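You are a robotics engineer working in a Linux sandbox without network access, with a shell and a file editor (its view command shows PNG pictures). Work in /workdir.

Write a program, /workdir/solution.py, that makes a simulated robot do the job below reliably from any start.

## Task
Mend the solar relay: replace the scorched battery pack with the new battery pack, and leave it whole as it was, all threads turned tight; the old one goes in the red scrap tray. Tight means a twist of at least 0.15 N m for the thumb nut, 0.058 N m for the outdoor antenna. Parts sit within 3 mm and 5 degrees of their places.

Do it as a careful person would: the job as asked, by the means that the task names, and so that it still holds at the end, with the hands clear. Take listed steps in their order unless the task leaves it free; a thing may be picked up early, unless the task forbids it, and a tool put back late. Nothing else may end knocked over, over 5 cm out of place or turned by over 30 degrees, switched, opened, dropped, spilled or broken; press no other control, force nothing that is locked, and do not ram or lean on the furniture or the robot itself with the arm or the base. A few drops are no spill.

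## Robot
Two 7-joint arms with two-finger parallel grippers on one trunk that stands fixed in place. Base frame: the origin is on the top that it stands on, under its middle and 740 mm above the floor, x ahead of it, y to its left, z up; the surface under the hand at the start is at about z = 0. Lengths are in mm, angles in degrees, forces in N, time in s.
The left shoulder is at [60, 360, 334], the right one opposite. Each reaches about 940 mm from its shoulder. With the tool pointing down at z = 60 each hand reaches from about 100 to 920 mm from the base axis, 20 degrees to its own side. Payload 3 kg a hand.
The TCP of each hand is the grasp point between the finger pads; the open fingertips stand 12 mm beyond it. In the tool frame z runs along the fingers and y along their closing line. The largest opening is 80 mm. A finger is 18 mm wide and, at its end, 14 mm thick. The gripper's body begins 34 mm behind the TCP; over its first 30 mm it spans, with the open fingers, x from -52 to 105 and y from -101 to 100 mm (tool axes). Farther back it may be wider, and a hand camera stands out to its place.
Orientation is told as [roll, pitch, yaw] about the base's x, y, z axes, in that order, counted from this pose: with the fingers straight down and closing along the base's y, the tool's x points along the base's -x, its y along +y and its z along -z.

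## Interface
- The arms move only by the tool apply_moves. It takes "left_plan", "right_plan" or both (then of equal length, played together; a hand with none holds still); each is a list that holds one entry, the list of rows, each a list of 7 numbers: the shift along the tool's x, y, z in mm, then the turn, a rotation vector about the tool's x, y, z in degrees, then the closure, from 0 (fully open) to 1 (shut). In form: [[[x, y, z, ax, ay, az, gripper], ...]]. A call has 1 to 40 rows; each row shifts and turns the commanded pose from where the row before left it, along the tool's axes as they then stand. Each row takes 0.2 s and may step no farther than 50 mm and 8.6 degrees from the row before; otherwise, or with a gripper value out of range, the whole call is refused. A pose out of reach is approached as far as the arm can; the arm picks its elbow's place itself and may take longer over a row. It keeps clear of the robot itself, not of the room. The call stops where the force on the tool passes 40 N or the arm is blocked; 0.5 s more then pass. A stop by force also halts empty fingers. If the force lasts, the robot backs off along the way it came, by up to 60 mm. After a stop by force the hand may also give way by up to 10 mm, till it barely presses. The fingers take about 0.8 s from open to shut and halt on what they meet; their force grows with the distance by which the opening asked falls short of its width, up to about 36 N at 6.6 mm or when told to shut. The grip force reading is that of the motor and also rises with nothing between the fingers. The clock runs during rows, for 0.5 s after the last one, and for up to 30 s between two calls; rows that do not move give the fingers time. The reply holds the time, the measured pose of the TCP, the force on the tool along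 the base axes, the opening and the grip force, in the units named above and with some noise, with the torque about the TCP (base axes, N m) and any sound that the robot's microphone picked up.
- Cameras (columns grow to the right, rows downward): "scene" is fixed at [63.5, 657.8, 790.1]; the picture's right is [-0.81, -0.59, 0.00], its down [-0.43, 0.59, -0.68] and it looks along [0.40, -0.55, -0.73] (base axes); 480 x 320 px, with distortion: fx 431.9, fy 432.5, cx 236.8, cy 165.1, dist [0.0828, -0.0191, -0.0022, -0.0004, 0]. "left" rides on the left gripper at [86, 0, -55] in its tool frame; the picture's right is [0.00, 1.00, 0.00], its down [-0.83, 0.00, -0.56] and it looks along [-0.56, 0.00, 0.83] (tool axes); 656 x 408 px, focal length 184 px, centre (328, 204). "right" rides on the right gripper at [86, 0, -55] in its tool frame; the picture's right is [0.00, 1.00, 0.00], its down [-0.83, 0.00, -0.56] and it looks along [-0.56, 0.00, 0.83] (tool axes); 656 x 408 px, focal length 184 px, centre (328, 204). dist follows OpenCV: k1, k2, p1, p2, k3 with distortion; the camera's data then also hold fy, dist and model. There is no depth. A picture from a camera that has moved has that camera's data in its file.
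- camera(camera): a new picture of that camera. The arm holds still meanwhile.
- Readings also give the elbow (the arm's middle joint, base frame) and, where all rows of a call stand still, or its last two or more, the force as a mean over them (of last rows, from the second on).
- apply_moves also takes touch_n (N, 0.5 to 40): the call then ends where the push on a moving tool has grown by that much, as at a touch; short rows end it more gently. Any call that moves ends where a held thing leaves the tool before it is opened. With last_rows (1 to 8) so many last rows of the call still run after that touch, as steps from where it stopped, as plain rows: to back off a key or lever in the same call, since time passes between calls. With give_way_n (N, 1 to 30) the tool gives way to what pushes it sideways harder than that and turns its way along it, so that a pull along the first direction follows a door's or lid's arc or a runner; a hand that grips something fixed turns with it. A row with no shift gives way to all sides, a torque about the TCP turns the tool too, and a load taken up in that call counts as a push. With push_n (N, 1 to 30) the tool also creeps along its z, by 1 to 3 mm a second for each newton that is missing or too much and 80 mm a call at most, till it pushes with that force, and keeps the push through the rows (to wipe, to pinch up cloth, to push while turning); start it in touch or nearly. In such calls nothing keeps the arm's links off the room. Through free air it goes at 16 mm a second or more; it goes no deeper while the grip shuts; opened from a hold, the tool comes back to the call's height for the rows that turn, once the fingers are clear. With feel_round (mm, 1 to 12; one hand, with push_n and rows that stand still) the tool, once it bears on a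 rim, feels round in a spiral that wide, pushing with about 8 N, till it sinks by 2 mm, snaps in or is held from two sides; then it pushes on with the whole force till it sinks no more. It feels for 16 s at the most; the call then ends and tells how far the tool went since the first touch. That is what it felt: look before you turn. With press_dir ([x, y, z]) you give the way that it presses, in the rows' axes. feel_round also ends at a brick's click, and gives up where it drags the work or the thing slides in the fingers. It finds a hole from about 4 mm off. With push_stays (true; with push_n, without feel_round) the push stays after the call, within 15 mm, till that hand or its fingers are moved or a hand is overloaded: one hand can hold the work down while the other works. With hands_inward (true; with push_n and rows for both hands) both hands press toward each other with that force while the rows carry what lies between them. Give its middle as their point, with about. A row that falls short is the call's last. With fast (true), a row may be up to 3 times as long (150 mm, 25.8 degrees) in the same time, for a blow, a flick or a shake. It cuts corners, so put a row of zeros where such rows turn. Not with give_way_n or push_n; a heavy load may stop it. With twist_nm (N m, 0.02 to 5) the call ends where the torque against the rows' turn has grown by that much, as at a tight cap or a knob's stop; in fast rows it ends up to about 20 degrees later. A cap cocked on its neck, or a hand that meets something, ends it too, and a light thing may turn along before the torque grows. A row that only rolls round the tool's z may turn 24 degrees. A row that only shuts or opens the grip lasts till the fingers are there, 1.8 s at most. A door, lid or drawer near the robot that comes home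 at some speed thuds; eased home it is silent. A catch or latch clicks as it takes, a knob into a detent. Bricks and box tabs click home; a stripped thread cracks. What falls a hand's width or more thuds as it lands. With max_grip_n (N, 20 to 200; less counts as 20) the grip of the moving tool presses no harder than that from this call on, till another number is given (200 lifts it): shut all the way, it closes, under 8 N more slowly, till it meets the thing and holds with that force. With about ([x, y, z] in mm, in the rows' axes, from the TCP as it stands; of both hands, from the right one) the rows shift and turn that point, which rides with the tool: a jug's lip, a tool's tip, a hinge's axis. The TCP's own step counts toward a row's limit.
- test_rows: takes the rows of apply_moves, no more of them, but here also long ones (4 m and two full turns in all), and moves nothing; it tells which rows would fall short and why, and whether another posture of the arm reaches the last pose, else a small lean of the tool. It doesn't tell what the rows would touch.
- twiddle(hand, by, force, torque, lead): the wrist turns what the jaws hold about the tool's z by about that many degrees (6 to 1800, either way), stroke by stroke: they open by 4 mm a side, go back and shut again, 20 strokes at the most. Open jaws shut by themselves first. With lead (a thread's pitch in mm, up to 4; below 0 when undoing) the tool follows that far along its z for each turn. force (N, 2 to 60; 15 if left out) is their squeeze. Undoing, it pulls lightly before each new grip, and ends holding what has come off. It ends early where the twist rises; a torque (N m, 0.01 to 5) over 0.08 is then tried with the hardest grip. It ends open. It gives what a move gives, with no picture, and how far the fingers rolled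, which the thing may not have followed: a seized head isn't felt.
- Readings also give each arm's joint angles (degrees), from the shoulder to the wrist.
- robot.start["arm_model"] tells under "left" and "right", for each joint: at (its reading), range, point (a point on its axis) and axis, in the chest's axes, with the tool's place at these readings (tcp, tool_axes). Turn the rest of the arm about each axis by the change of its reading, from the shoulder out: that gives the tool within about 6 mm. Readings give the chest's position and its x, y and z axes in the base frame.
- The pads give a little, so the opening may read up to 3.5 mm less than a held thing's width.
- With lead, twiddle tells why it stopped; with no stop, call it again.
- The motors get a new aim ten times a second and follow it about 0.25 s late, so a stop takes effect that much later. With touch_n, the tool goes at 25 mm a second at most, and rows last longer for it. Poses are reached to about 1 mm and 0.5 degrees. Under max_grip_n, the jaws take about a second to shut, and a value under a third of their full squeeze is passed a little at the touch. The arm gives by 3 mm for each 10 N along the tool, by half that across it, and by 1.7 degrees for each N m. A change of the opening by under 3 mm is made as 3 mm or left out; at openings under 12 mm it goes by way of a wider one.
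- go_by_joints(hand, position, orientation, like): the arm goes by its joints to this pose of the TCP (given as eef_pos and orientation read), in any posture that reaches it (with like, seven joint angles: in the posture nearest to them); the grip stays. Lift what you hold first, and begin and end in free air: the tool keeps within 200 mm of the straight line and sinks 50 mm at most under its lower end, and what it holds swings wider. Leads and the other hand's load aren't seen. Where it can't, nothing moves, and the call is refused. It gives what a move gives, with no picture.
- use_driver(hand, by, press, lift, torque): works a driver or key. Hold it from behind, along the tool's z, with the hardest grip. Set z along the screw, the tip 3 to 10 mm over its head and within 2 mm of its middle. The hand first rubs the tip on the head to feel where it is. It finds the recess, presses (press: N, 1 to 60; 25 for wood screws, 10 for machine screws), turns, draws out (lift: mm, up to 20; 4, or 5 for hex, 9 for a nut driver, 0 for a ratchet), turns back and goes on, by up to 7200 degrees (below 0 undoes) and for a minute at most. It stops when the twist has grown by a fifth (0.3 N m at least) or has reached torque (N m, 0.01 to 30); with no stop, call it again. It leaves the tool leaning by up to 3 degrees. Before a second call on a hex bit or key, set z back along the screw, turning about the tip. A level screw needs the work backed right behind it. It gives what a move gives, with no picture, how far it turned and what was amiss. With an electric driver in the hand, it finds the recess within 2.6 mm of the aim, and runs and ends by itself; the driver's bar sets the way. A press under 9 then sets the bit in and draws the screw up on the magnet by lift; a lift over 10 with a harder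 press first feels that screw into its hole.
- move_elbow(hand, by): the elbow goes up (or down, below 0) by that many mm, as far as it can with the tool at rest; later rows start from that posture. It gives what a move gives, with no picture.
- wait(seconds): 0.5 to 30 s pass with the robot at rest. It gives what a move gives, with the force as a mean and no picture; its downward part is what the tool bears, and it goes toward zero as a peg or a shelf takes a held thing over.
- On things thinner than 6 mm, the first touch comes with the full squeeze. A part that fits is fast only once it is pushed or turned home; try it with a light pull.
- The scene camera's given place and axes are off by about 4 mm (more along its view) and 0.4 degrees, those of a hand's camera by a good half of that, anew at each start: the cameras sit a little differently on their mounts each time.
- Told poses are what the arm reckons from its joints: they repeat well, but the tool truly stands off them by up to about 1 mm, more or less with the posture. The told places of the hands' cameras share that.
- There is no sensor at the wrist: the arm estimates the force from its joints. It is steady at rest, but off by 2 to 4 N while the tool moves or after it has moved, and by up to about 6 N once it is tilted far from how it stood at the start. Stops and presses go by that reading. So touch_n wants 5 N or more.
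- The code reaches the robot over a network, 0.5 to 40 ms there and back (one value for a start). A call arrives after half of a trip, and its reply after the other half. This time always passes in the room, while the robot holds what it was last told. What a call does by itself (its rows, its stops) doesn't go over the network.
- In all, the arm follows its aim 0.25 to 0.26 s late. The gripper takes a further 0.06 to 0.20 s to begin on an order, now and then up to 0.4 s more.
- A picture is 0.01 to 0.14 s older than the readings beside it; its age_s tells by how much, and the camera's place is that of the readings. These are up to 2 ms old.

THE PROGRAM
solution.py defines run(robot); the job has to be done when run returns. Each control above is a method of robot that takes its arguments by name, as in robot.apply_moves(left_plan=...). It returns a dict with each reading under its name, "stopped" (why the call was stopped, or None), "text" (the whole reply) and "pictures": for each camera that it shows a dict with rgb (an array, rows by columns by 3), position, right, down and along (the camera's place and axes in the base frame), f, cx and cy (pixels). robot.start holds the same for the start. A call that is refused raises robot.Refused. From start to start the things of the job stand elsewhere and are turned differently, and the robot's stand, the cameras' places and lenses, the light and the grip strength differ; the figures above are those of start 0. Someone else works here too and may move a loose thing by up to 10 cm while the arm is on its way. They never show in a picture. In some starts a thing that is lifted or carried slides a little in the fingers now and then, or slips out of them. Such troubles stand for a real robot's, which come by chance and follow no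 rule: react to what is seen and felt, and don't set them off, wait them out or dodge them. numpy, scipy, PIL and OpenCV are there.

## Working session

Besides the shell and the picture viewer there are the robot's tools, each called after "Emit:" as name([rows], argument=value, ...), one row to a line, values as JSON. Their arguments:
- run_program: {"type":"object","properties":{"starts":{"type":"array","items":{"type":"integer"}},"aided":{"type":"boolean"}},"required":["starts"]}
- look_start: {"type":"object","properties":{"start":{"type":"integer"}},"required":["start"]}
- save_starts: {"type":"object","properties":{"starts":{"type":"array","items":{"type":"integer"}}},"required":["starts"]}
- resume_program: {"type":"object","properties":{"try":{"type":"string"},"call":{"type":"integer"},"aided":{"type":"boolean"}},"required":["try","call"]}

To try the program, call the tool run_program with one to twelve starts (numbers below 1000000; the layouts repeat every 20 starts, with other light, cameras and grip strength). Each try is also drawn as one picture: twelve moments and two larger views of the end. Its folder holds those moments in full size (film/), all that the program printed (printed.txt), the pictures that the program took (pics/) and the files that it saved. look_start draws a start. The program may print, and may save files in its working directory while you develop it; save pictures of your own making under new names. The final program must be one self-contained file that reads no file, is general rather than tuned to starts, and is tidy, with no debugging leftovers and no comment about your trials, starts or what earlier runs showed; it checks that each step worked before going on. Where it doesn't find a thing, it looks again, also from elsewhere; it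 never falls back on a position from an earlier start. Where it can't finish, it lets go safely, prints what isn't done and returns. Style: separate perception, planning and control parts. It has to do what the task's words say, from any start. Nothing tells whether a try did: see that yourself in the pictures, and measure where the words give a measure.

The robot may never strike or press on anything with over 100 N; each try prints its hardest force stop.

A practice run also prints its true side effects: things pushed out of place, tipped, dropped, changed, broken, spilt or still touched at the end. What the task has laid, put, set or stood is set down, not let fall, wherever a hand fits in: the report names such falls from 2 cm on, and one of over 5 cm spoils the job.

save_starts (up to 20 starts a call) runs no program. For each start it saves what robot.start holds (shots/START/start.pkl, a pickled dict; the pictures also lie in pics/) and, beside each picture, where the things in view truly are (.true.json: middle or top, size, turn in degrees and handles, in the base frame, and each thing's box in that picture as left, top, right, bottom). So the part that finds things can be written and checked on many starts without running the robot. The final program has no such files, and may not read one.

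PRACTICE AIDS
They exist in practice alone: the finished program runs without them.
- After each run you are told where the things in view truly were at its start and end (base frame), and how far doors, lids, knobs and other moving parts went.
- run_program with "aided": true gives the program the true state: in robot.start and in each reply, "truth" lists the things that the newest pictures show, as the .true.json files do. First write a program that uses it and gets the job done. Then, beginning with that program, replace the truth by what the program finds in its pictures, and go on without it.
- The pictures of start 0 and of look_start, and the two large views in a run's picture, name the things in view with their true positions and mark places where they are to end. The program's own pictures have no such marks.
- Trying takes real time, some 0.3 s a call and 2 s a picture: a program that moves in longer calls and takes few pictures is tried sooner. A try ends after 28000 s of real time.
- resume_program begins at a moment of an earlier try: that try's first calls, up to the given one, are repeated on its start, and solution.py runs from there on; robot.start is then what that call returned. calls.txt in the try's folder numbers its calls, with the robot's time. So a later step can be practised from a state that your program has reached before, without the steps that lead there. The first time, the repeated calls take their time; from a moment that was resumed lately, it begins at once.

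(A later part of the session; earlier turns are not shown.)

```bash
cd /workdir; cat dev/ev.sh; dev/ev.sh runs/047_start1111 runs/047_start1115
```

```text
#!/bin/sh
# notable events of a run
for d in "$@"; do echo "--- $d"; awk '/^=====/{s=$0;p=0} /RETRY|LOST|BLOCKED|TROUBLE|NOT SEATED|locate|settled (astray|studs)|refused|pick (blocked|missed)|make room|REFUSED|  twist |felt|  weak [^h]|Traceback|thud|crack/{if(!p){print s;p=1};print substr($0,1,170)}' $d/log.txt | uniq | head -${N:-24}; done
--- runs/047_start1111
===== 15 cover relay call 354 t 515
  weak cover 0.0
RETRY cover
  weak cover 0.33
   pick blocked [0.4, 0.9, 16.5]
RETRY cover
  weak cover 0.34
RETRY cover
TROUBLE the cover could not be moved
--- runs/047_start1115
===== 6 sleeve table call 200 t 326
  weak sleeve 0.4
===== 16 thumb nut relay call 371 t 552
   twist thumb nut 673.7 1 0.27
===== 17 thumb nut relay call 432 t 676
   twist thumb nut 804.2 1 0.26
===== 18 antenna relay call 495 t 806
   twist antenna 886.8 1 0.09
   twist antenna 893.7 2 0.07
   twist antenna 900.4 3 0.04
   twist antenna 906.9 4 0.05
   twist antenna 913.7 5 0.04
   twist antenna 920.2 6 0.05
   twist antenna 927.1 7 0.09
TROUBLE the antenna does not get tight
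```

```bash
cd /workdir; wc -l src/*.py; cat src/50_job.py
```

```text
    37 src/00_head.py
   159 src/10_geometry.py
    40 src/15_models.py
   103 src/17_parts.py
   263 src/20_vision.py
   135 src/22_search.py
    79 src/24_table.py
   240 src/26_scene.py
   457 src/30_planning.py
   186 src/40_control.py
   507 src/50_job.py
  2206 total
# =============================================================================
# Job
# =============================================================================

LOOKOUTS = [[(400, -120, 340, -55), (400, 0, 340, 0), (400, 150, 340, 80), (330, 0, 340, 190)],
            [(460, 200, 330, 140), (300, 180, 330, 30), (330, -60, 330, -40), (480, -200, 330, 110)]]
SEARCH_PLACES = [(380, 0), (330, 280), (330, -280), (560, 250), (560, -250)]
PROBES = [(0, 0), (0, 0), (-1.2, 0), (1.2, 0), (0, 1), (0, -1), (-2.5, 0), (2.5, 0)]


class Job:
    def __init__(self, robot):
        self.arms = [Arm(robot, "left"), Arm(robot, "right")]
        self.arm = self.main = self.helper = None
        self.scene = Scene()
        self.load = self.grip = None

    # ----- getting about -----

    def go(self, goal, clearance=0.0, then=None):
        """Travel to a stance, or as far above it as the things below demand, if the arm can go on to `then`."""
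        if self.arm.swivel > 90 and not self.load:
            self.straighten()
        if not self.try_ways(goal, clearance, then):
            log("   way refused")  # DEV
            self.straighten()
            if not self.try_ways(goal, clearance, then):
                self.arm.reach.refused.append(goal if then is None else then)
                raise Retry("the arm finds no way")

    def try_ways(self, goal, clearance=0.0, then=None):
        arm, heights = self.arm, self.scene.heights(self.load)
        points = hand_points(round(max(arm.width, arm.opening)), 0)
        floor = max(130, min(arm.stance[2], goal[2]))
        if self.load:
            points = np.vstack([points, self.grip.pose.inverse() @ self.load.model.corners,
                                self.grip.pose.inverse() @ footprint(self.load.model)])
            floor = 28 - (points @ tool_pose(goal).R[2]).min()
        goal = changed(goal, z=goal[2] + max(0, clearance - slack(heights, goal, points)))
        arm.raise_elbow()
        for way in routes(arm.reach, arm.stance, goal, heights, points, floor):
            if arm.can_follow(way + ([] if then is None else between(goal, then, 25))):
                arm.travel(way)
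                return True
        return False

    def straighten(self):
        """Bring the arm into its usual posture, in the middle of its reach."""
        arm = self.arm
        place = arm.reach.place_at(500, np.clip(arm.reach.bearing(arm.stance), *sorted(arm.reach.open_side)))
        if not self.try_ways(upright(*place, 200, arm.reach.yaw_at(place, -45)), 70):
            arm.play(between(arm.stance, changed(arm.stance, z=max(250, arm.stance[2])), 20))
        if arm.swivel > 45 and arm.stance[2] > 100:
            arm.unswivel()

    def use(self, arm):
        """Let this arm work and the other rest."""
        if arm is not self.arm:
            self.go(self.arm.reach.rest)
            self.arm.raise_elbow()
            self.arm = arm
        if not arm.mount.known:
            self.calibrate()

    # ----- looking -----

    def look(self):
        if self.load:
            self.load.pose = self.arm.measured @ self.grip.pose.inverse()
        view = self.arm.look()
        snapshot(self, view)  # DEV
        return view

    def look_round(self, place, heights, wrists=(-165, -45, 75)):
        """Pictures of a place from several sides, as far as the arm can take them."""
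        reach, views = self.arm.reach, []
        place = reach.nearest(place)
        wrists = sorted(wrists, reverse=bool(reach.wrist(self.arm.stance) > -45))
        for wrist, z in zip(wrists, itertools.cycle(heights)):
            with contextlib.suppress(Retry):
                self.go(upright(*place, z, reach.yaw_at(place, wrist)), 25)
                views.append(self.look())
        return views or [self.look()]

    def survey(self):
        left, self.arm = self.arms
        for arm in self.arms:
            arm.rise(360, 40)
        left.move(left.reach.rest)
        views = []
        for lookouts in LOOKOUTS:
            for lookout in lookouts:
                self.arm.move(upright(*lookout))
                views.append(self.look())
            if self.scene.survey(views):
                return
        raise Trouble("relay, new pack, tray and leaflet were not all found")

    def calibrate(self):
        """Look at the relay from all sides to learn how the camera sits."""
        for _ in range(3):
            views = self.look_round(self.scene.base.centre, (300, 205), (-180, -90, 0, 90))
            if self.scene.calibrate(views):
                return
            self.arm.mount.error = Pose()
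            self.scene.follow(self.scene.base, views, 200)
        raise Trouble("the relay does not look as it should")

    def find(self, thing, near):
        """Look for a thing from several sides, first round a place and then all over the table."""
        scene = self.scene
        for place in [near, *SEARCH_PLACES]:
            views = self.look_round(place, (210,))
            scene.review(views, thing)
            if thing not in scene.parts or thing.where == "relay":
                if scene.follow(thing, views, 260):
                    return
            elif scene.locate(thing, views, place, 260):
                if scene.locate(thing, self.look_round(thing.centre, (thing.centre[2] + 90,)), thing.centre, 40):
                    return
                thing.where = None
        raise Trouble(f"the {thing.name} is not to be found")

    def see(self, thing, view):
        """Update a thing from a picture; if it has gone from its place, find it and plan anew.

        A close picture shows too little of a large thing to tell where it has gone.
        """
        before = thing.pose
        seen = self.scene.is_hidden(thing, view) or self.scene.follow(thing, [view])
        moved = np.linalg.norm(thing.pose.t - before.t) > 12 or abs((thing.pose @ before.inverse()).yaw) > 12
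        if not seen or (moved and thing in (self.scene.tray, *self.scene.relay())):
            self.find(thing, thing.centre)
        if moved or not seen:
            raise Retry(f"the {thing.name} has been moved")

    # ----- taking -----

    def pick(self, part, stance, grip):
        arm, in_slot = self.arm, part.where in ("relay", "studs")
        if in_slot and part.turns:
            stance = changed(stance, yaw=self.sweep(part, stance)[0])
        on_part = part.pose.inverse() @ tool_pose(stance)
        arm.opening = grip.opening
        self.go(backed(stance, 45), 15, stance)
        self.see(part, self.look())
        stance = stance_of(part.pose @ on_part, stance[3])
        ready = backed(stance, 45)
        arm.move(ready)
        touched = arm.play(between(ready, stance, 5), touch_n=7)
        if touched and np.linalg.norm(arm.measured.t - stance[:3]) > (5 if part.where == "astray" else 2.5):
            log("   pick blocked", arm.measured.t - stance[:3])  # DEV
            arm.reach.refused.append(stance)
        elif part.where == "astray" or self.scene.is_unmoved(part, self.look()):
            arm.grip(0)
            if abs(arm.width - grip.width) < 2.5:
                return self.take_up(part, grip)
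            log("   pick missed", arm.width)  # DEV
            arm.grip(grip.opening)
        arm.move(ready, 15)
        if part.where == "astray":
            self.find(part, part.centre)
        raise Retry()

    def take_up(self, part, grip):
        """Free a gripped part from where it is."""
        arm, where = self.arm, part.where
        if where in ("relay", "studs") and part.turns:
            self.unscrew(part)
        self.load, self.grip, part.where = part, grip, "hand"
        if where in ("relay", "studs"):
            arm.rise(STUD_TOP + part.height + 12, 12)
        elif where == "astray":
            arm.rise(arm.stance[2] + 25, 8)

    def sweep(self, part, stance):
        """The widest span of yaws through which the hand can turn at a stance."""
        reach, planner = self.arm.reach, self.planner(part, "table")
        spans = [[]]
        for yaw in sorted(reach.yaw_at(stance, np.linspace(reach.WRIST[0] + 3, reach.WRIST[1] - 3, 30))):
            if planner.stance(reach, tool_pose(changed(stance, yaw=yaw)), planner.round_relay, part.opening) is None:
                spans.append([])
            else:
                spans[-1].append(yaw)
        span = max(spans, key=len)
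        if len(span) < 5:
            raise Trouble(f"there is no room to turn the {part.name}")
        return span[0], span[-1]

    def unscrew(self, part):
        """Turn the gripped part off its thread, and see that the relay stays behind when it is raised."""
        arm, scene, where = self.arm, self.scene, part.where
        sweep = self.sweep(part, arm.stance)
        if where == "relay":
            arm.roll(-25, PITCH, 5)
            angles = [370 * part.turns + 130, 360, 360]
        else:
            angles = [0] + [360] * (part.turns + 2)
        for angle in angles:
            if scene.follow_thread(part, self.look()) > 15:
                raise Trouble(f"the relay turns along with the {part.name}")
            arm.wind(-angle, sweep, part.opening)
            low = arm.stance
            arm.rise(low[2] + 6, 2)
            part.where = None
            flat = scene.relay_is_flat(self.look())
            part.where = where
            if flat:
                return
            arm.move(low, 2)
        raise Trouble(f"the {part.name} does not come off")

    # ----- putting -----

    def aim(self, part, host, place, yaw):
        """Look how the part is held and where its host is; returns the stance for the part's place on the host."""
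        view = self.look()
        if abs(self.arm.width - self.grip.width) > 4:
            raise Lost()
        self.scene.follow_held(part, view)
        grip = self.grip
        self.grip = Grip(part.pose.inverse() @ view.hand.pose, grip.opening, grip.width, grip.proper)
        log("   in hand", self.grip.pose.inverse().t, stance_of(self.grip.pose, 0)[3:])  # DEV
        if host:
            self.see(host, view)
        return stance_of((host.pose @ place if host else place) @ self.grip.pose, yaw)

    def let_go(self, part, pose, where):
        part.pose, part.where, self.load = pose, where, None
        self.arm.grip(min(80, self.grip.width + 8))

    def lay(self, part, where, stance, target):
        """Set the held part down on the table or in the tray."""
        arm, scene = self.arm, self.scene
        host = scene.tray if where == "tray" else None
        place = host.pose.inverse() @ target if host else target
        self.go(stance, 120 if host else 25, stance)
        top = arm.stance[2]
        for _ in range(2):
            stance = self.aim(part, host, place, stance[3])
            arm.move(changed(stance, z=top))
            touched = arm.feel_down([(stance[2] + 6, 5), (stance[2] - 10, 1.5)], 5)
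            log("   touch", touched, arm.measured.t[2] - stance[2])  # DEV
            if touched and arm.measured.t[2] < stance[2] + 4.5:
                break
            arm.rise(top)
        else:
            arm.reach.refused.append(stance)
            scene.review(self.look_round(target.t, (210,)), part)
            raise Retry()
        pose = settled(part, tool_pose(stance) @ self.grip.pose.inverse(), TRAY_FLOOR if host else 0)
        self.let_go(part, pose, where if host or pose.tilt < 1 else "astray")
        arm.move(backed(arm.stance, 45), 20)
        self.see(part, self.look())
        scene.settle(part, part.pose)

    def fit(self, part, stance, target):
        """Put the held part into its slot in the relay."""
        arm, scene = self.arm, self.scene
        place = scene.base.pose.inverse() @ target
        over = STUD_TOP + 12 - part.slot.t[2]
        self.go(changed(stance, z=stance[2] + over), 0, stance)
        arm.heard = ""
        for aside in PROBES:
            stance = self.aim(part, scene.base, place, stance[3])
            stance[:2] += tool_pose(stance).R[:2, :2] @ aside
            arm.move(changed(stance, z=stance[2] + over - 6))
            seat = stance[2] + part.turns * PITCH
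            entry = stance[2] + (10 if part.model is COVER else over - 12)
            legs = [(entry + 4, 5), (max(entry - 4, seat + 5), 2), (seat + 5, 5), (seat - 6, 1.5)]
            touched = arm.feel_down(legs, 10 if part is scene.new_pack else 5 if part.turns else 6)
            log("   touch", touched, arm.measured.t[2] - seat, arm.measured.t - stance[:3])  # DEV
            if touched and arm.measured.t[2] < seat + 2.2:
                break
            arm.rise(stance[2] + over, 8)
        else:
            self.grip.proper = False
            raise Retry()
        if part is scene.new_pack and not self.snap_in():
            arm.rise(stance[2] + over, 8)
            raise Retry()
        if part.turns:
            self.screw_on(part)
        self.let_go(part, scene.base.pose @ part.slot, "relay")
        arm.rise(max(STUD_TOP, part.pose.t[2] + part.model.height) + 25, 12)
        self.check_seat(part)

    def snap_in(self):
        """Press the held pack down. True if it is heard to snap home."""
        arm = self.arm
        for force in (22, 9):
            if "snap" not in arm.heard:
                arm.feel_down([(arm.stance[2] - 14, 1)], force)
        log("   snap", arm.heard)  # DEV
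        arm.move(changed(arm.stance, z=arm.measured.t[2]), 2)
        return "snap" in arm.heard

    def check_seat(self, part):
        scene = self.scene
        for views in (lambda: [self.look()], lambda: self.look_round(part.centre, (part.centre[2] + 110,))):
            views = views()
            if scene.follow(scene.base, views) and scene.is_seated(part, views):
                return
        log("NOT SEATED", part.name)  # DEV
        part.where = None
        self.find(part, part.centre)
        raise Retry()

    def centre_on(self, part, turns_left):
        """With open jaws, look where the relay has drifted and get over the part again. Returns the drift in yaw."""
        arm, base = self.arm, self.scene.base
        place = part.slot.shifted(z=turns_left * PITCH)
        arm.grip(part.opening)
        part.pose = base.pose @ place
        drift = self.scene.follow_thread(part, self.look())
        arm.move(upright(*base.pose @ place @ (0, 0, part.height), arm.stance[3]), 3)
        return drift

    def screw_on(self, part):
        """Run the part down its thread by long strokes, and tighten it by feel."""
        arm, scene = self.arm, self.scene
        arm.turn_about((scene.base.pose @ part.slot).t, 80)
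        self.let_go(part, scene.base.pose @ part.slot, None)
        left = 360 * (part.turns - 0.6) - 80
        while self.centre_on(part, 0.6 + left / 360) < 8 and left > 1:
            left = arm.wind(left, self.sweep(part, arm.stance), part.opening, twist_nm=0.24)
        self.tighten(part)

    def tighten(self, part):
        """Turn the part till the twist rises, then a little at a time, till the twist that it takes is proved."""
        arm, twists = self.arm, []
        for _ in range(7):
            arm.roll(arm.stance[3] - np.mean(self.sweep(part, arm.stance)))
            if twists or arm.twiddle(700, part.torque + 0.03):
                twists.append(arm.try_twist(11, part.opening))
                log("   twist", part.name, arm.reply["clock"], len(twists), twists[-1])  # DEV
                if np.mean(twists) > part.torque + 0.05 / len(twists):
                    return
                if twists[-1] < 0.3 * part.torque:
                    twists = []
            self.centre_on(part, 0)
        raise Trouble(f"the {part.name} does not get tight")

    # ----- the repair -----

    def planner(self, part, goal):
        return Planner(self.scene, part, goal, self.main.reach, self.helper.reach)

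    def choose_arms(self):
        def drawback(arm):
            reach, scene = arm.reach, self.scene
            relay, *others = [reach.distance(thing.centre) for thing in (scene.base, scene.new_pack, scene.tray)]
            return (max(0, 400 - relay, relay - 680) / 10 + abs(relay - 520) / 500
                    + sum(not reach.NEAR + 15 < distance < reach.FAR - 15 for distance in others))

        self.main, self.helper = sorted(self.arms, key=drawback)

    def make_room(self, part, goal):
        """Move a laid part that keeps the hand from gripping this one."""
        near = [other for other in self.scene.parts if other is not part and other.where in ("table", "astray")
                and np.linalg.norm(other.centre - part.centre) < 170 + other.model.radius]
        near.sort(key=lambda other: np.linalg.norm(other.centre - part.centre) - other.model.radius)
        for count in range(1, len(near) + 1):
            with self.scene.without(near[:count]):
                helps = self.planner(part, goal).pick(self.arm.stance)
            for other in near[:count][::-1] if helps else ():
                if self.planner(other, "table").pick(self.arm.stance):
                    return self.bring(other, "table", 6)
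        self.shove(part, goal)

    def shove(self, part, goal):
        """Push a part out of a corner with the shut fingers."""
        push = part.where in ("table", "astray") and self.planner(part, goal).shove(self.arm.stance)
        if not push:
            raise Trouble(f"there is no way to grip the {part.name}")
        reach, first, last = push
        log("  plan shove", first, last)  # DEV
        self.use(self.main if reach is self.main.reach else self.helper)
        arm = self.arm
        arm.opening = 0
        self.go(backed(first, 45), 15, first)
        self.see(part, self.look())
        arm.move(backed(first, 45))
        if arm.play(between(arm.stance, first, 5), touch_n=7) or arm.play(between(first, last, 4), touch_n=6):
            reach.refused.append(first)
        arm.move(np.r_[arm.stance[:3] - 4 * unit(last - first)[:3], arm.stance[3:]])
        arm.move(backed(arm.stance, 45), 15)
        arm.grip(part.opening)
        part.where = None
        self.find(part, last)

    def advance(self, part, goal):
        """Take the part up or put it down. True once it has been put at its goal."""
        planner = self.planner(part, goal)
        if not self.load:
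            choice = planner.pick(self.arm.stance)
            if choice is None:
                self.make_room(part, goal)
                return False
            reach, stance, grip = choice
            log("  plan pick", part.where, reach is self.main.reach, stance, grip.cost, grip.width)  # DEV
            self.use(self.main if reach is self.main.reach else self.helper)
            self.pick(part, stance, grip)
            return False
        reach = self.arm.reach
        wrist = -45 + 60 * reach.sign if goal == "relay" and part.turns else reach.wrist(self.arm.stance)
        choice = planner.put(reach, self.grip, wrist)
        if choice is None:
            raise Trouble(f"there is no place for the {part.name}")
        where, stance, target = choice
        log("  plan put", where, stance, target.tilt)  # DEV
        if where == "relay":
            self.fit(part, stance, target)
        else:
            self.lay(part, where, stance, target)
        return part.where == goal

    def bring(self, part, goal, moves=24):
        """Get a part to the relay, the tray or a free spot on the table."""
        for arm in self.arms:
            arm.reach.refused = []
        mishap = None
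        for _ in range(moves):
            try:
                if mishap:
                    self.recover(part, mishap)
                    mishap = None
                if part.where == goal == "tray" or self.advance(part, goal):
                    return
            except Retry:
                log("RETRY", part.name)  # DEV
                continue
            except (Lost, Blocked) as exception:
                log(type(exception).__name__.upper(), part.name)  # DEV
                mishap = exception
        raise Trouble(f"the {part.name} could not be moved")

    def recover(self, part, mishap):
        """After a part has slipped out or the arm has run into something, see how things lie."""
        arm, near = self.arm, self.arm.stance[:3]
        if isinstance(mishap, Lost):
            if self.load:
                part.pose = arm.measured @ self.grip.pose.inverse()
            self.load = part.where = None
            arm.grip(part.opening)
        with contextlib.suppress(Blocked):
            arm.rise(min(near[2] + 60, 260))
        if part.where is None:
            self.find(part, near)
        else:
            self.scene.review(self.look_round(near, (210,)), self.load)

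    def mend(self):
        scene = self.scene
        self.survey()
        self.choose_arms()
        self.use(self.main)
        in_the_way = scene.parts[:-2]
        for part in in_the_way:
            self.bring(part, "table")
        self.bring(scene.old_pack, "tray")
        for part in [scene.new_pack, *reversed(in_the_way)]:
            self.bring(part, "relay")
        self.inspect()

    def inspect(self):
        """Look the closed relay over."""
        scene = self.scene
        views = self.look_round(scene.base.centre, (230,))
        if not scene.follow(scene.base, views):
            raise Trouble("the relay does not look as it should")
        for part in scene.parts:
            if (part.turns or part.model is COVER) and not scene.is_seated(part, views):
                raise Trouble(f"the {part.name} is not in its place")

    def withdraw(self):
        """Set down whatever is held, let go and take the hand away."""
        with contextlib.suppress(Trouble):
            if self.load:
                self.bring(self.load, "table", 4)
        with contextlib.suppress(Trouble):
            if self.load:
                self.arm.feel_down([(13, 4)], 6)
        with contextlib.suppress(Trouble):
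            if not self.arm.opening:
                self.load = None
                self.arm.grip(min(80, self.arm.width + 8))
                self.arm.move(backed(self.arm.stance, 30), 15)
            if self.scene.leaflet:
                self.go(self.arm.reach.rest)

    def undone(self):
        """What is not where it should end."""
        return [f"the {part.name} is not in the {goal}" for part in self.scene.parts
                for goal in ["tray" if part is self.scene.old_pack else "relay"] if part.where != goal]


def run(robot):
    job = Job(robot)
    try:
        job.mend()
        print("The relay is mended.")
    except (Trouble, robot.Refused) as trouble:
        print("Not done:", "; ".join([str(trouble), *job.undone()]))
        log("TROUBLE", str(trouble))  # DEV
    with contextlib.suppress(robot.Refused):
        job.withdraw()
```

```bash
cd /workdir; awk '/^===== 14/,0' runs/047_start1111/log.txt | grep -v gap | cut -c1-220 | head -120; ls runs/047_start1111 | head -30
```

```text
===== 14 board relay call 339 t 496
  plan pick table True [284.5, 277.2, 15.3, 39.9, -0.0, 0.0] 0 22.9
#340 test 
#341 ap r 499.4 284.5 276.7 59.9 | -0.1 0.0 39.9 F 0.0 0.4 -0.9 T 0.18 w 42.3 J 19 42
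#342 pic 69
   follow board q 0.92 e 0.99 n 100 moved [-0.1, -0.4, 0.0] 0.0 tilt 0.0
#343 ap r 500.5 284.6 276.7 60.1 | -0.1 0.0 40.0 F 0.1 0.5 -0.8 T 0.17 w 42.3 J 19 42
#344 ap r 502.8 284.2 276.6 15.7 | -0.1 0.0 39.9 F 1.3 -0.5 -0.3 T 0.13 w 42.3 J 17 43 touch=7
#345 pic 70
   follow board q 0.94 e 1.0 n 100 moved [0.2, 0.1, 0.0] 0.0 tilt 0.0
#346 ap r 504.5 284.2 276.7 15.7 | -0.1 0.0 39.9 F 1.39 -0.47 -0.18 T 0.13 w 23.1 J 17 43
  plan put relay [348.3, 88.2, 63.3, 81.7, -0.0, 0.0] 0.0
#347 test 
#348 ap r 507.3 348.4 88.2 103.1 | 0.0 0.1 81.9 F 0.2 0.8 -1.2 T 0.28 w 23.1 J 30 -10
#349 pic 71
   held board q 0.95 e 0.99 n 100 moved [-0.1, 0.4, -0.3] 0.0 tilt 0.1
   in hand [-0.4, 0.2, 15.6] [-179.9, -0.0, 0.0]
   follow relay q 0.81 e 0.89 n 100 moved [0.1, 0.1, -0.0] 0.0 tilt 0.0
#350 ap r 508.4 348.2 87.9 97.6 | 0.1 0.1 81.9 F -0.5 0.1 0.3 T 0.17 w 23.1 J 29 -9
#351 ap r 512.1 348.6 88.5 63.3 | 0.0 0.0 81.9 F -0.6 -0.3 1.4 T 0.08 w 23.1 J 26 -6 touch=6 stopped in row 16 (right hand): TOUCH
   touch True -0.26 [0.1, 0.6, -0.3]
#352 ap r 513.1 348.5 88.4 63.2 | 0.0 0.1 81.9 F -0.46 0.05 0.3 T 0.07 w 31.1 J 26 -6
#353 ap r 514.6 348.6 87.3 100.7 | 0.0 0.0 81.9 F 0.8 -0.5 -1.2 T 0.12 w 31.1 J 29 -10
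#354 pic 72
   follow relay q 0.86 e 0.94 n 100 moved [-0.1, -0.0, 0.0] 0.0 tilt 0.0
   seated board q 0.91 e 0.97 n 100 moved [0.2, 0.6, -0.2] 0.2 tilt 0.3
===== 15 cover relay call 354 t 515
  plan pick table True [172.7, -11.4, 71.0, 190.1, -0.0, 0.0] 0 13.9
#355 test 
#356 ap r 518.8 173.0 -11.5 116.1 | -0.2 0.1 -169.7 F 0.1 1.6 -0.4 T 0.19 w 31.1 J 56 -126
#357 pic 73
  weak cover 0.0
   follow cover q 0.35 e 0.47 n 100 moved [-11.5, -52.0, -0.0] 0.5 tilt 0.0
RETRY cover
  plan pick table True [161.3, -63.4, 71.0, 190.5, -0.0, 0.0] 0 13.9
#358 test 
#359 ap r 520.6 160.9 -63.4 115.8 | -0.2 0.1 -169.7 F -0.6 -1.5 0.1 T 0.04 w 31.1 J 49 -140
#360 pic 74
  weak cover 0.33
   follow cover q 0.33 e 0.45 n 100 moved [0.2, 0.2, 0.0] -0.0 tilt 0.0
#361 ap r 521.8 161.8 -63.0 115.8 | -0.2 0.1 -169.8 F -0.7 -1.3 0.0 T -0.04 w 31.1 J 49 -140
#362 ap r 523.9 161.9 -62.4 87.5 | -0.1 0.1 -169.7 F -0.6 -2.1 -0.1 T 0.16 w 31.1 J 55 -130 touch=7 stops so far: 1, the hardest at 40 N stopped in row 8 (right hand): the force on the tool passed its limit at 40 N (the 
   pick blocked [0.4, 0.9, 16.5]
#363 ap r 525.0 161.1 -64.1 115.6 | -0.2 0.2 -169.7 F -0.2 -0.8 -1.8 T 0.33 w 31.1 J 49 -140 stops so far: 1, the hardest at 40 N
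RETRY cover
  plan pick table True [161.5, -63.3, 71.0, 10.4, -0.0, 0.0] 0 13.9
#364 test 
#365 ap r 530.9 161.4 -62.4 116.7 | -0.2 0.3 10.7 F 0.1 0.6 -0.9 T 0.1 w 31.1 J 82 17 stops so far: 1, the hardest at 40 N
#366 pic 75
  weak cover 0.34
   follow cover q 0.71 e 0.83 n 100 moved [3.9, -20.6, -0.0] -3.6 tilt 0.0
RETRY cover
  plan pick table True [165.3, -83.9, 71.0, 10.4, -0.0, 0.0] 0 13.9
#367 mo r 532.8 161.6 -63.0 116.4 | -0.2 0.3 10.7 F 0.6 0.9 -0.8 T 0.44 w 31.1 J 51 40 by=200 right hand out of reach, approached as far as the arm can: row 1 stops so far: 1, the hardest at 40 N
#368 test 
#369 ap r 534.2 164.6 -83.8 116.2 | -0.1 -0.2 10.2 F 0.5 -0.3 -0.4 T 0.31 w 31.1 J 48 36 stops so far: 1, the hardest at 40 N
#370 pic 76
   follow cover q 0.71 e 0.83 n 100 moved [0.1, 0.0, -0.0] -0.1 tilt 0.0
#371 ap r 535.3 165.6 -83.4 116.2 | -0.1 -0.2 10.2 F -0.3 -0.7 -0.6 T 0.31 w 31.1 J 48 36 stops so far: 1, the hardest at 40 N
#372 ap r 537.7 165.8 -84.3 71.2 | -0.2 -0.2 10.1 F 0.8 -0.7 1.2 T 0.28 w 31.1 J 58 60 touch=7 stops so far: 1, the hardest at 40 N
#373 pic 77
   follow cover q 0.72 e 0.83 n 100 moved [0.7, -0.1, 0.0] 0.1 tilt 0.0
#374 ap r 538.9 166.0 -84.1 71.0 | -0.2 0.4 10.2 F 0.68 -0.56 0.67 T 0.19 w 13.6 J 58 57 stops so far: 1, the hardest at 40 N
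  plan put relay [348.4, 88.3, 81.0, 171.7, -0.0, 0.0] 0.0
#375 test 
#376 ap r 544.9 348.4 88.4 158.4 | 0.2 -0.1 171.9 F 0.9 -1.4 -2.3 T 0.27 w 13.6 J 45 -100 stops so far: 1, the hardest at 40 N
#377 pic 78
   held cover q 0.57 e 0.67 n 100 moved [-1.0, -0.2, -0.0] 0.0 tilt 0.6
   in hand [-0.9, 0.4, 71.0] [-89.9, -0.1, 0.5]
   follow relay q 0.93 e 0.98 n 100 moved [-0.8, -0.0, -0.0] 0.1 tilt 0.0
#378 ap r 546.0 348.8 88.3 153.2 | -0.1 0.3 171.9 F 0.4 -0.3 -1.8 T 0.14 w 13.6 J 44 -100 stops so far: 1, the hardest at 40 N
#379 ap r 550.0 348.6 88.6 90.5 | -0.2 0.3 171.9 F 1.3 0.6 -2.1 T -0.03 w 13.6 J 37 -93 touch=6 stops so far: 1, the hardest at 40 N stopped in row 17 (right hand): TOUCH
   touch True 9.49 [0.6, -0.1, 9.5]
#380 ap r 552.6 347.7 88.0 158.5 | -0.1 0.3 171.9 F 1.6 0.8 -3.3 T 0.06 w 13.6 J 45 -100 stops so far: 1, the hardest at 40 N
#381 pic 79
   held cover q 0.59 e 0.69 n 100 moved [0.1, 0.4, 0.0] -0.0 tilt 0.6
   in hand [-0.8, -0.0, 71.0] [-89.8, -0.5, 0.3]
   follow relay q 0.91 e 0.97 n 100 moved [0.3, -0.2, -0.0] 0.0 tilt 0.0
#382 ap r 553.7 348.5 88.5 153.3 | 0.3 0.6 171.9 F 1.0 0.2 -2.5 T 0.13 w 13.6 J 44 -99 stops so far: 1, the hardest at 40 N
#383 ap r 557.6 348.4 88.9 90.6 | 0.0 0.4 171.9 F 0.4 -0.1 -2.5 T 0.21 w 13.6 J 37 -92 touch=6 stops so far: 1, the hardest at 40 N stopped in row 17 (right hand): TOUCH
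   touch True 9.59 [0.1, 0.3, 9.6]
#384 ap r 560.1 348.2 87.9 159.1 | 0.7 0.2 171.9 F 1.7 -0.6 -2.7 T 0.13 w 13.6 J 45 -100 stops so far: 1, the hardest at 40 N
#385 pic 80
   held cover q 0.56 e 0.65 n 100 moved [-0.0, 0.1, 0.0] 0.1 tilt 0.2
   in hand [-0.8, -0.2, 71.0] [-89.9, -0.6, 0.4]
   follow relay q 0.88 e 0.96 n 100 moved [0.0, -0.4, -0.0] -0.1 tilt 0.0
#386 ap r 561.2 347.0 88.8 153.0 | 0.7 0.2 171.9 F 0.9 0.0 -3.0 T -0.06 w 13.6 J 45 -99 stops so far: 1, the hardest at 40 N
#387 ap r 564.9 347.4 89.3 91.5 | 0.6 0.3 171.8 F 1.0 -0.9 -2.7 T 0.04 w 13.6 J 37 -92 touch=6 stops so far: 1, the hardest at 40 N stopped in row 16 (right hand): TOUCH
   touch True 10.51 [0.3, 0.9, 10.5]
#388 ap r 567.5 347.2 88.1 158.1 | 0.7 0.2 171.9 F 0.3 0.4 -2.2 T 0.15 w 13.6 J 45 -99 stops so far: 1, the hardest at 40 N
#389 pic 81
   held cover q 0.57 e 0.66 n 100 moved [0.0, 0.0, 0.0] 0.0 tilt 0.2
   in hand [-0.8, -0.2, 71.0] [-89.9, -0.6, 0.3]
   follow relay q 0.95 e 0.98 n 100 moved [-0.3, 0.4, -0.0] 0.0 tilt 0.0
#390 ap r 568.5 348.6 89.0 152.9 | 0.7 0.2 171.9 F 0.6 0.6 -2.0 T 0.25 w 13.6 J 45 -99 stops so far: 1, the hardest at 40 N
#391 ap r 571.5 348.9 88.6 102.6 | 0.7 0.3 171.9 F 0.1 -0.2 -1.9 T 0.15 w 13.6 J 39 -94 touch=6 stops so far: 1, the hardest at 40 N stopped in row 12 (right hand): TOUCH
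   touch True 21.62 [-0.2, 0.2, 21.6]
#392 ap r 573.9 348.8 88.4 158.9 | 0.7 0.3 171.9 F 1.4 -0.8 -1.9 T 0.2 w 13.6 J 46 -100 stops so far: 1, the hardest at 40 N
#393 pic 82
   held cover q 0.57 e 0.66 n 100 moved [-0.2, 0.1, 0.0] 0.1 tilt 0.3
   in hand [-0.9, -0.3, 71.0] [-89.9, -0.6, 0.4]
   follow relay q 0.85 e 0.96 n 100 moved [0.1, -0.0, -0.0] 0.1 tilt 0.0
#394 ap r 575.0 348.1 88.1 153.2 | 0.7 0.2 171.9 F 0.9 -1.1 -1.1 T 0.34 w 13.6 J 45 -99 stops so far: 1, the hardest at 40 N
#395 ap r 579.0 348.0 88.3 89.9 | -0.3 0.6 171.8 F 1.8 -0.4 -0.6 T 0.2 w 13.6 J 37 -92 touch=6 stops so far: 1, the hardest at 40 N stopped in row 18 (right hand): TOUCH
   touch True 8.92 [0.1, 0.8, 8.9]
#396 ap r 581.6 347.6 87.2 158.5 | 0.5 0.4 171.9 F 0.0 -0.9 -1.6 T 0.19 w 13.6 J 46 -99 stops so far: 1, the hardest at 40 N
#397 pic 83
   held cover q 0.6 e 0.69 n 100 moved [0.0, 0.3, 0.0] 0.1 tilt 0.3
   in hand [-0.8, -0.5, 71.0] [-89.9, -0.8, 0.4]
   follow relay q 0.88 e 0.95 n 100 moved [-0.1, 0.1, -0.0] -0.1 tilt 0.0
#398 ap r 582.6 348.0 89.5 153.1 | 0.5 0.4 171.9 F 0.8 -0.3 -2.5 T 0.24 w 13.6 J 45 -98 stops so far: 1, the hardest at 40 N
#399 ap r 585.6 347.8 89.4 103.1 | 0.5 0.4 171.9 F 1.4 -0.2 -2.0 T 0.18 w 13.6 J 39 -93 touch=6 stops so far: 1, the hardest at 40 N stopped in row 12 (right hand): TOUCH
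   touch True 22.14 [-0.3, -0.2, 22.1]
#400 ap r 587.7 348.0 89.3 158.6 | 0.5 0.4 171.9 F 1.5 -1.4 -2.8 T 0.14 w 13.6 J 46 -99 stops so far: 1, the hardest at 40 N
#401 pic 84
   held cover q 0.6 e 0.69 n 100 moved [-0.0, -0.0, 0.0] 0.0 tilt 0.2
   in hand [-0.8, -0.4, 70.9] [-89.9, -0.6, 0.4]
   follow relay q 0.79 e 0.94 n 100 moved [0.2, -0.1, -0.0] -0.1 tilt 0.0
#402 ap r 588.8 345.9 89.1 152.6 | 0.5 0.4 171.9 F 0.7 0.4 -1.1 T 0.16 w 13.6 J 45 -98 stops so far: 1, the hardest at 40 N
#403 ap r 592.7 346.9 88.4 90.9 | 0.2 0.7 171.8 F 3.4 -0.5 -0.7 T 0.05 w 13.6 J 37 -91 touch=6 stops so far: 1, the hardest at 40 N stopped in row 17 (right hand): TOUCH
calls.txt
film
film.png
log.txt
pics
pics.pkl
printed.txt
solution.py
step1.pkl
step10.pkl
step11.pkl
step12.pkl
step13.pkl
step14.pkl
step15.pkl
step2.pkl
step3.pkl
step4.pkl
step5.pkl
step6.pkl
step7.pkl
step8.pkl
step9.pkl
```

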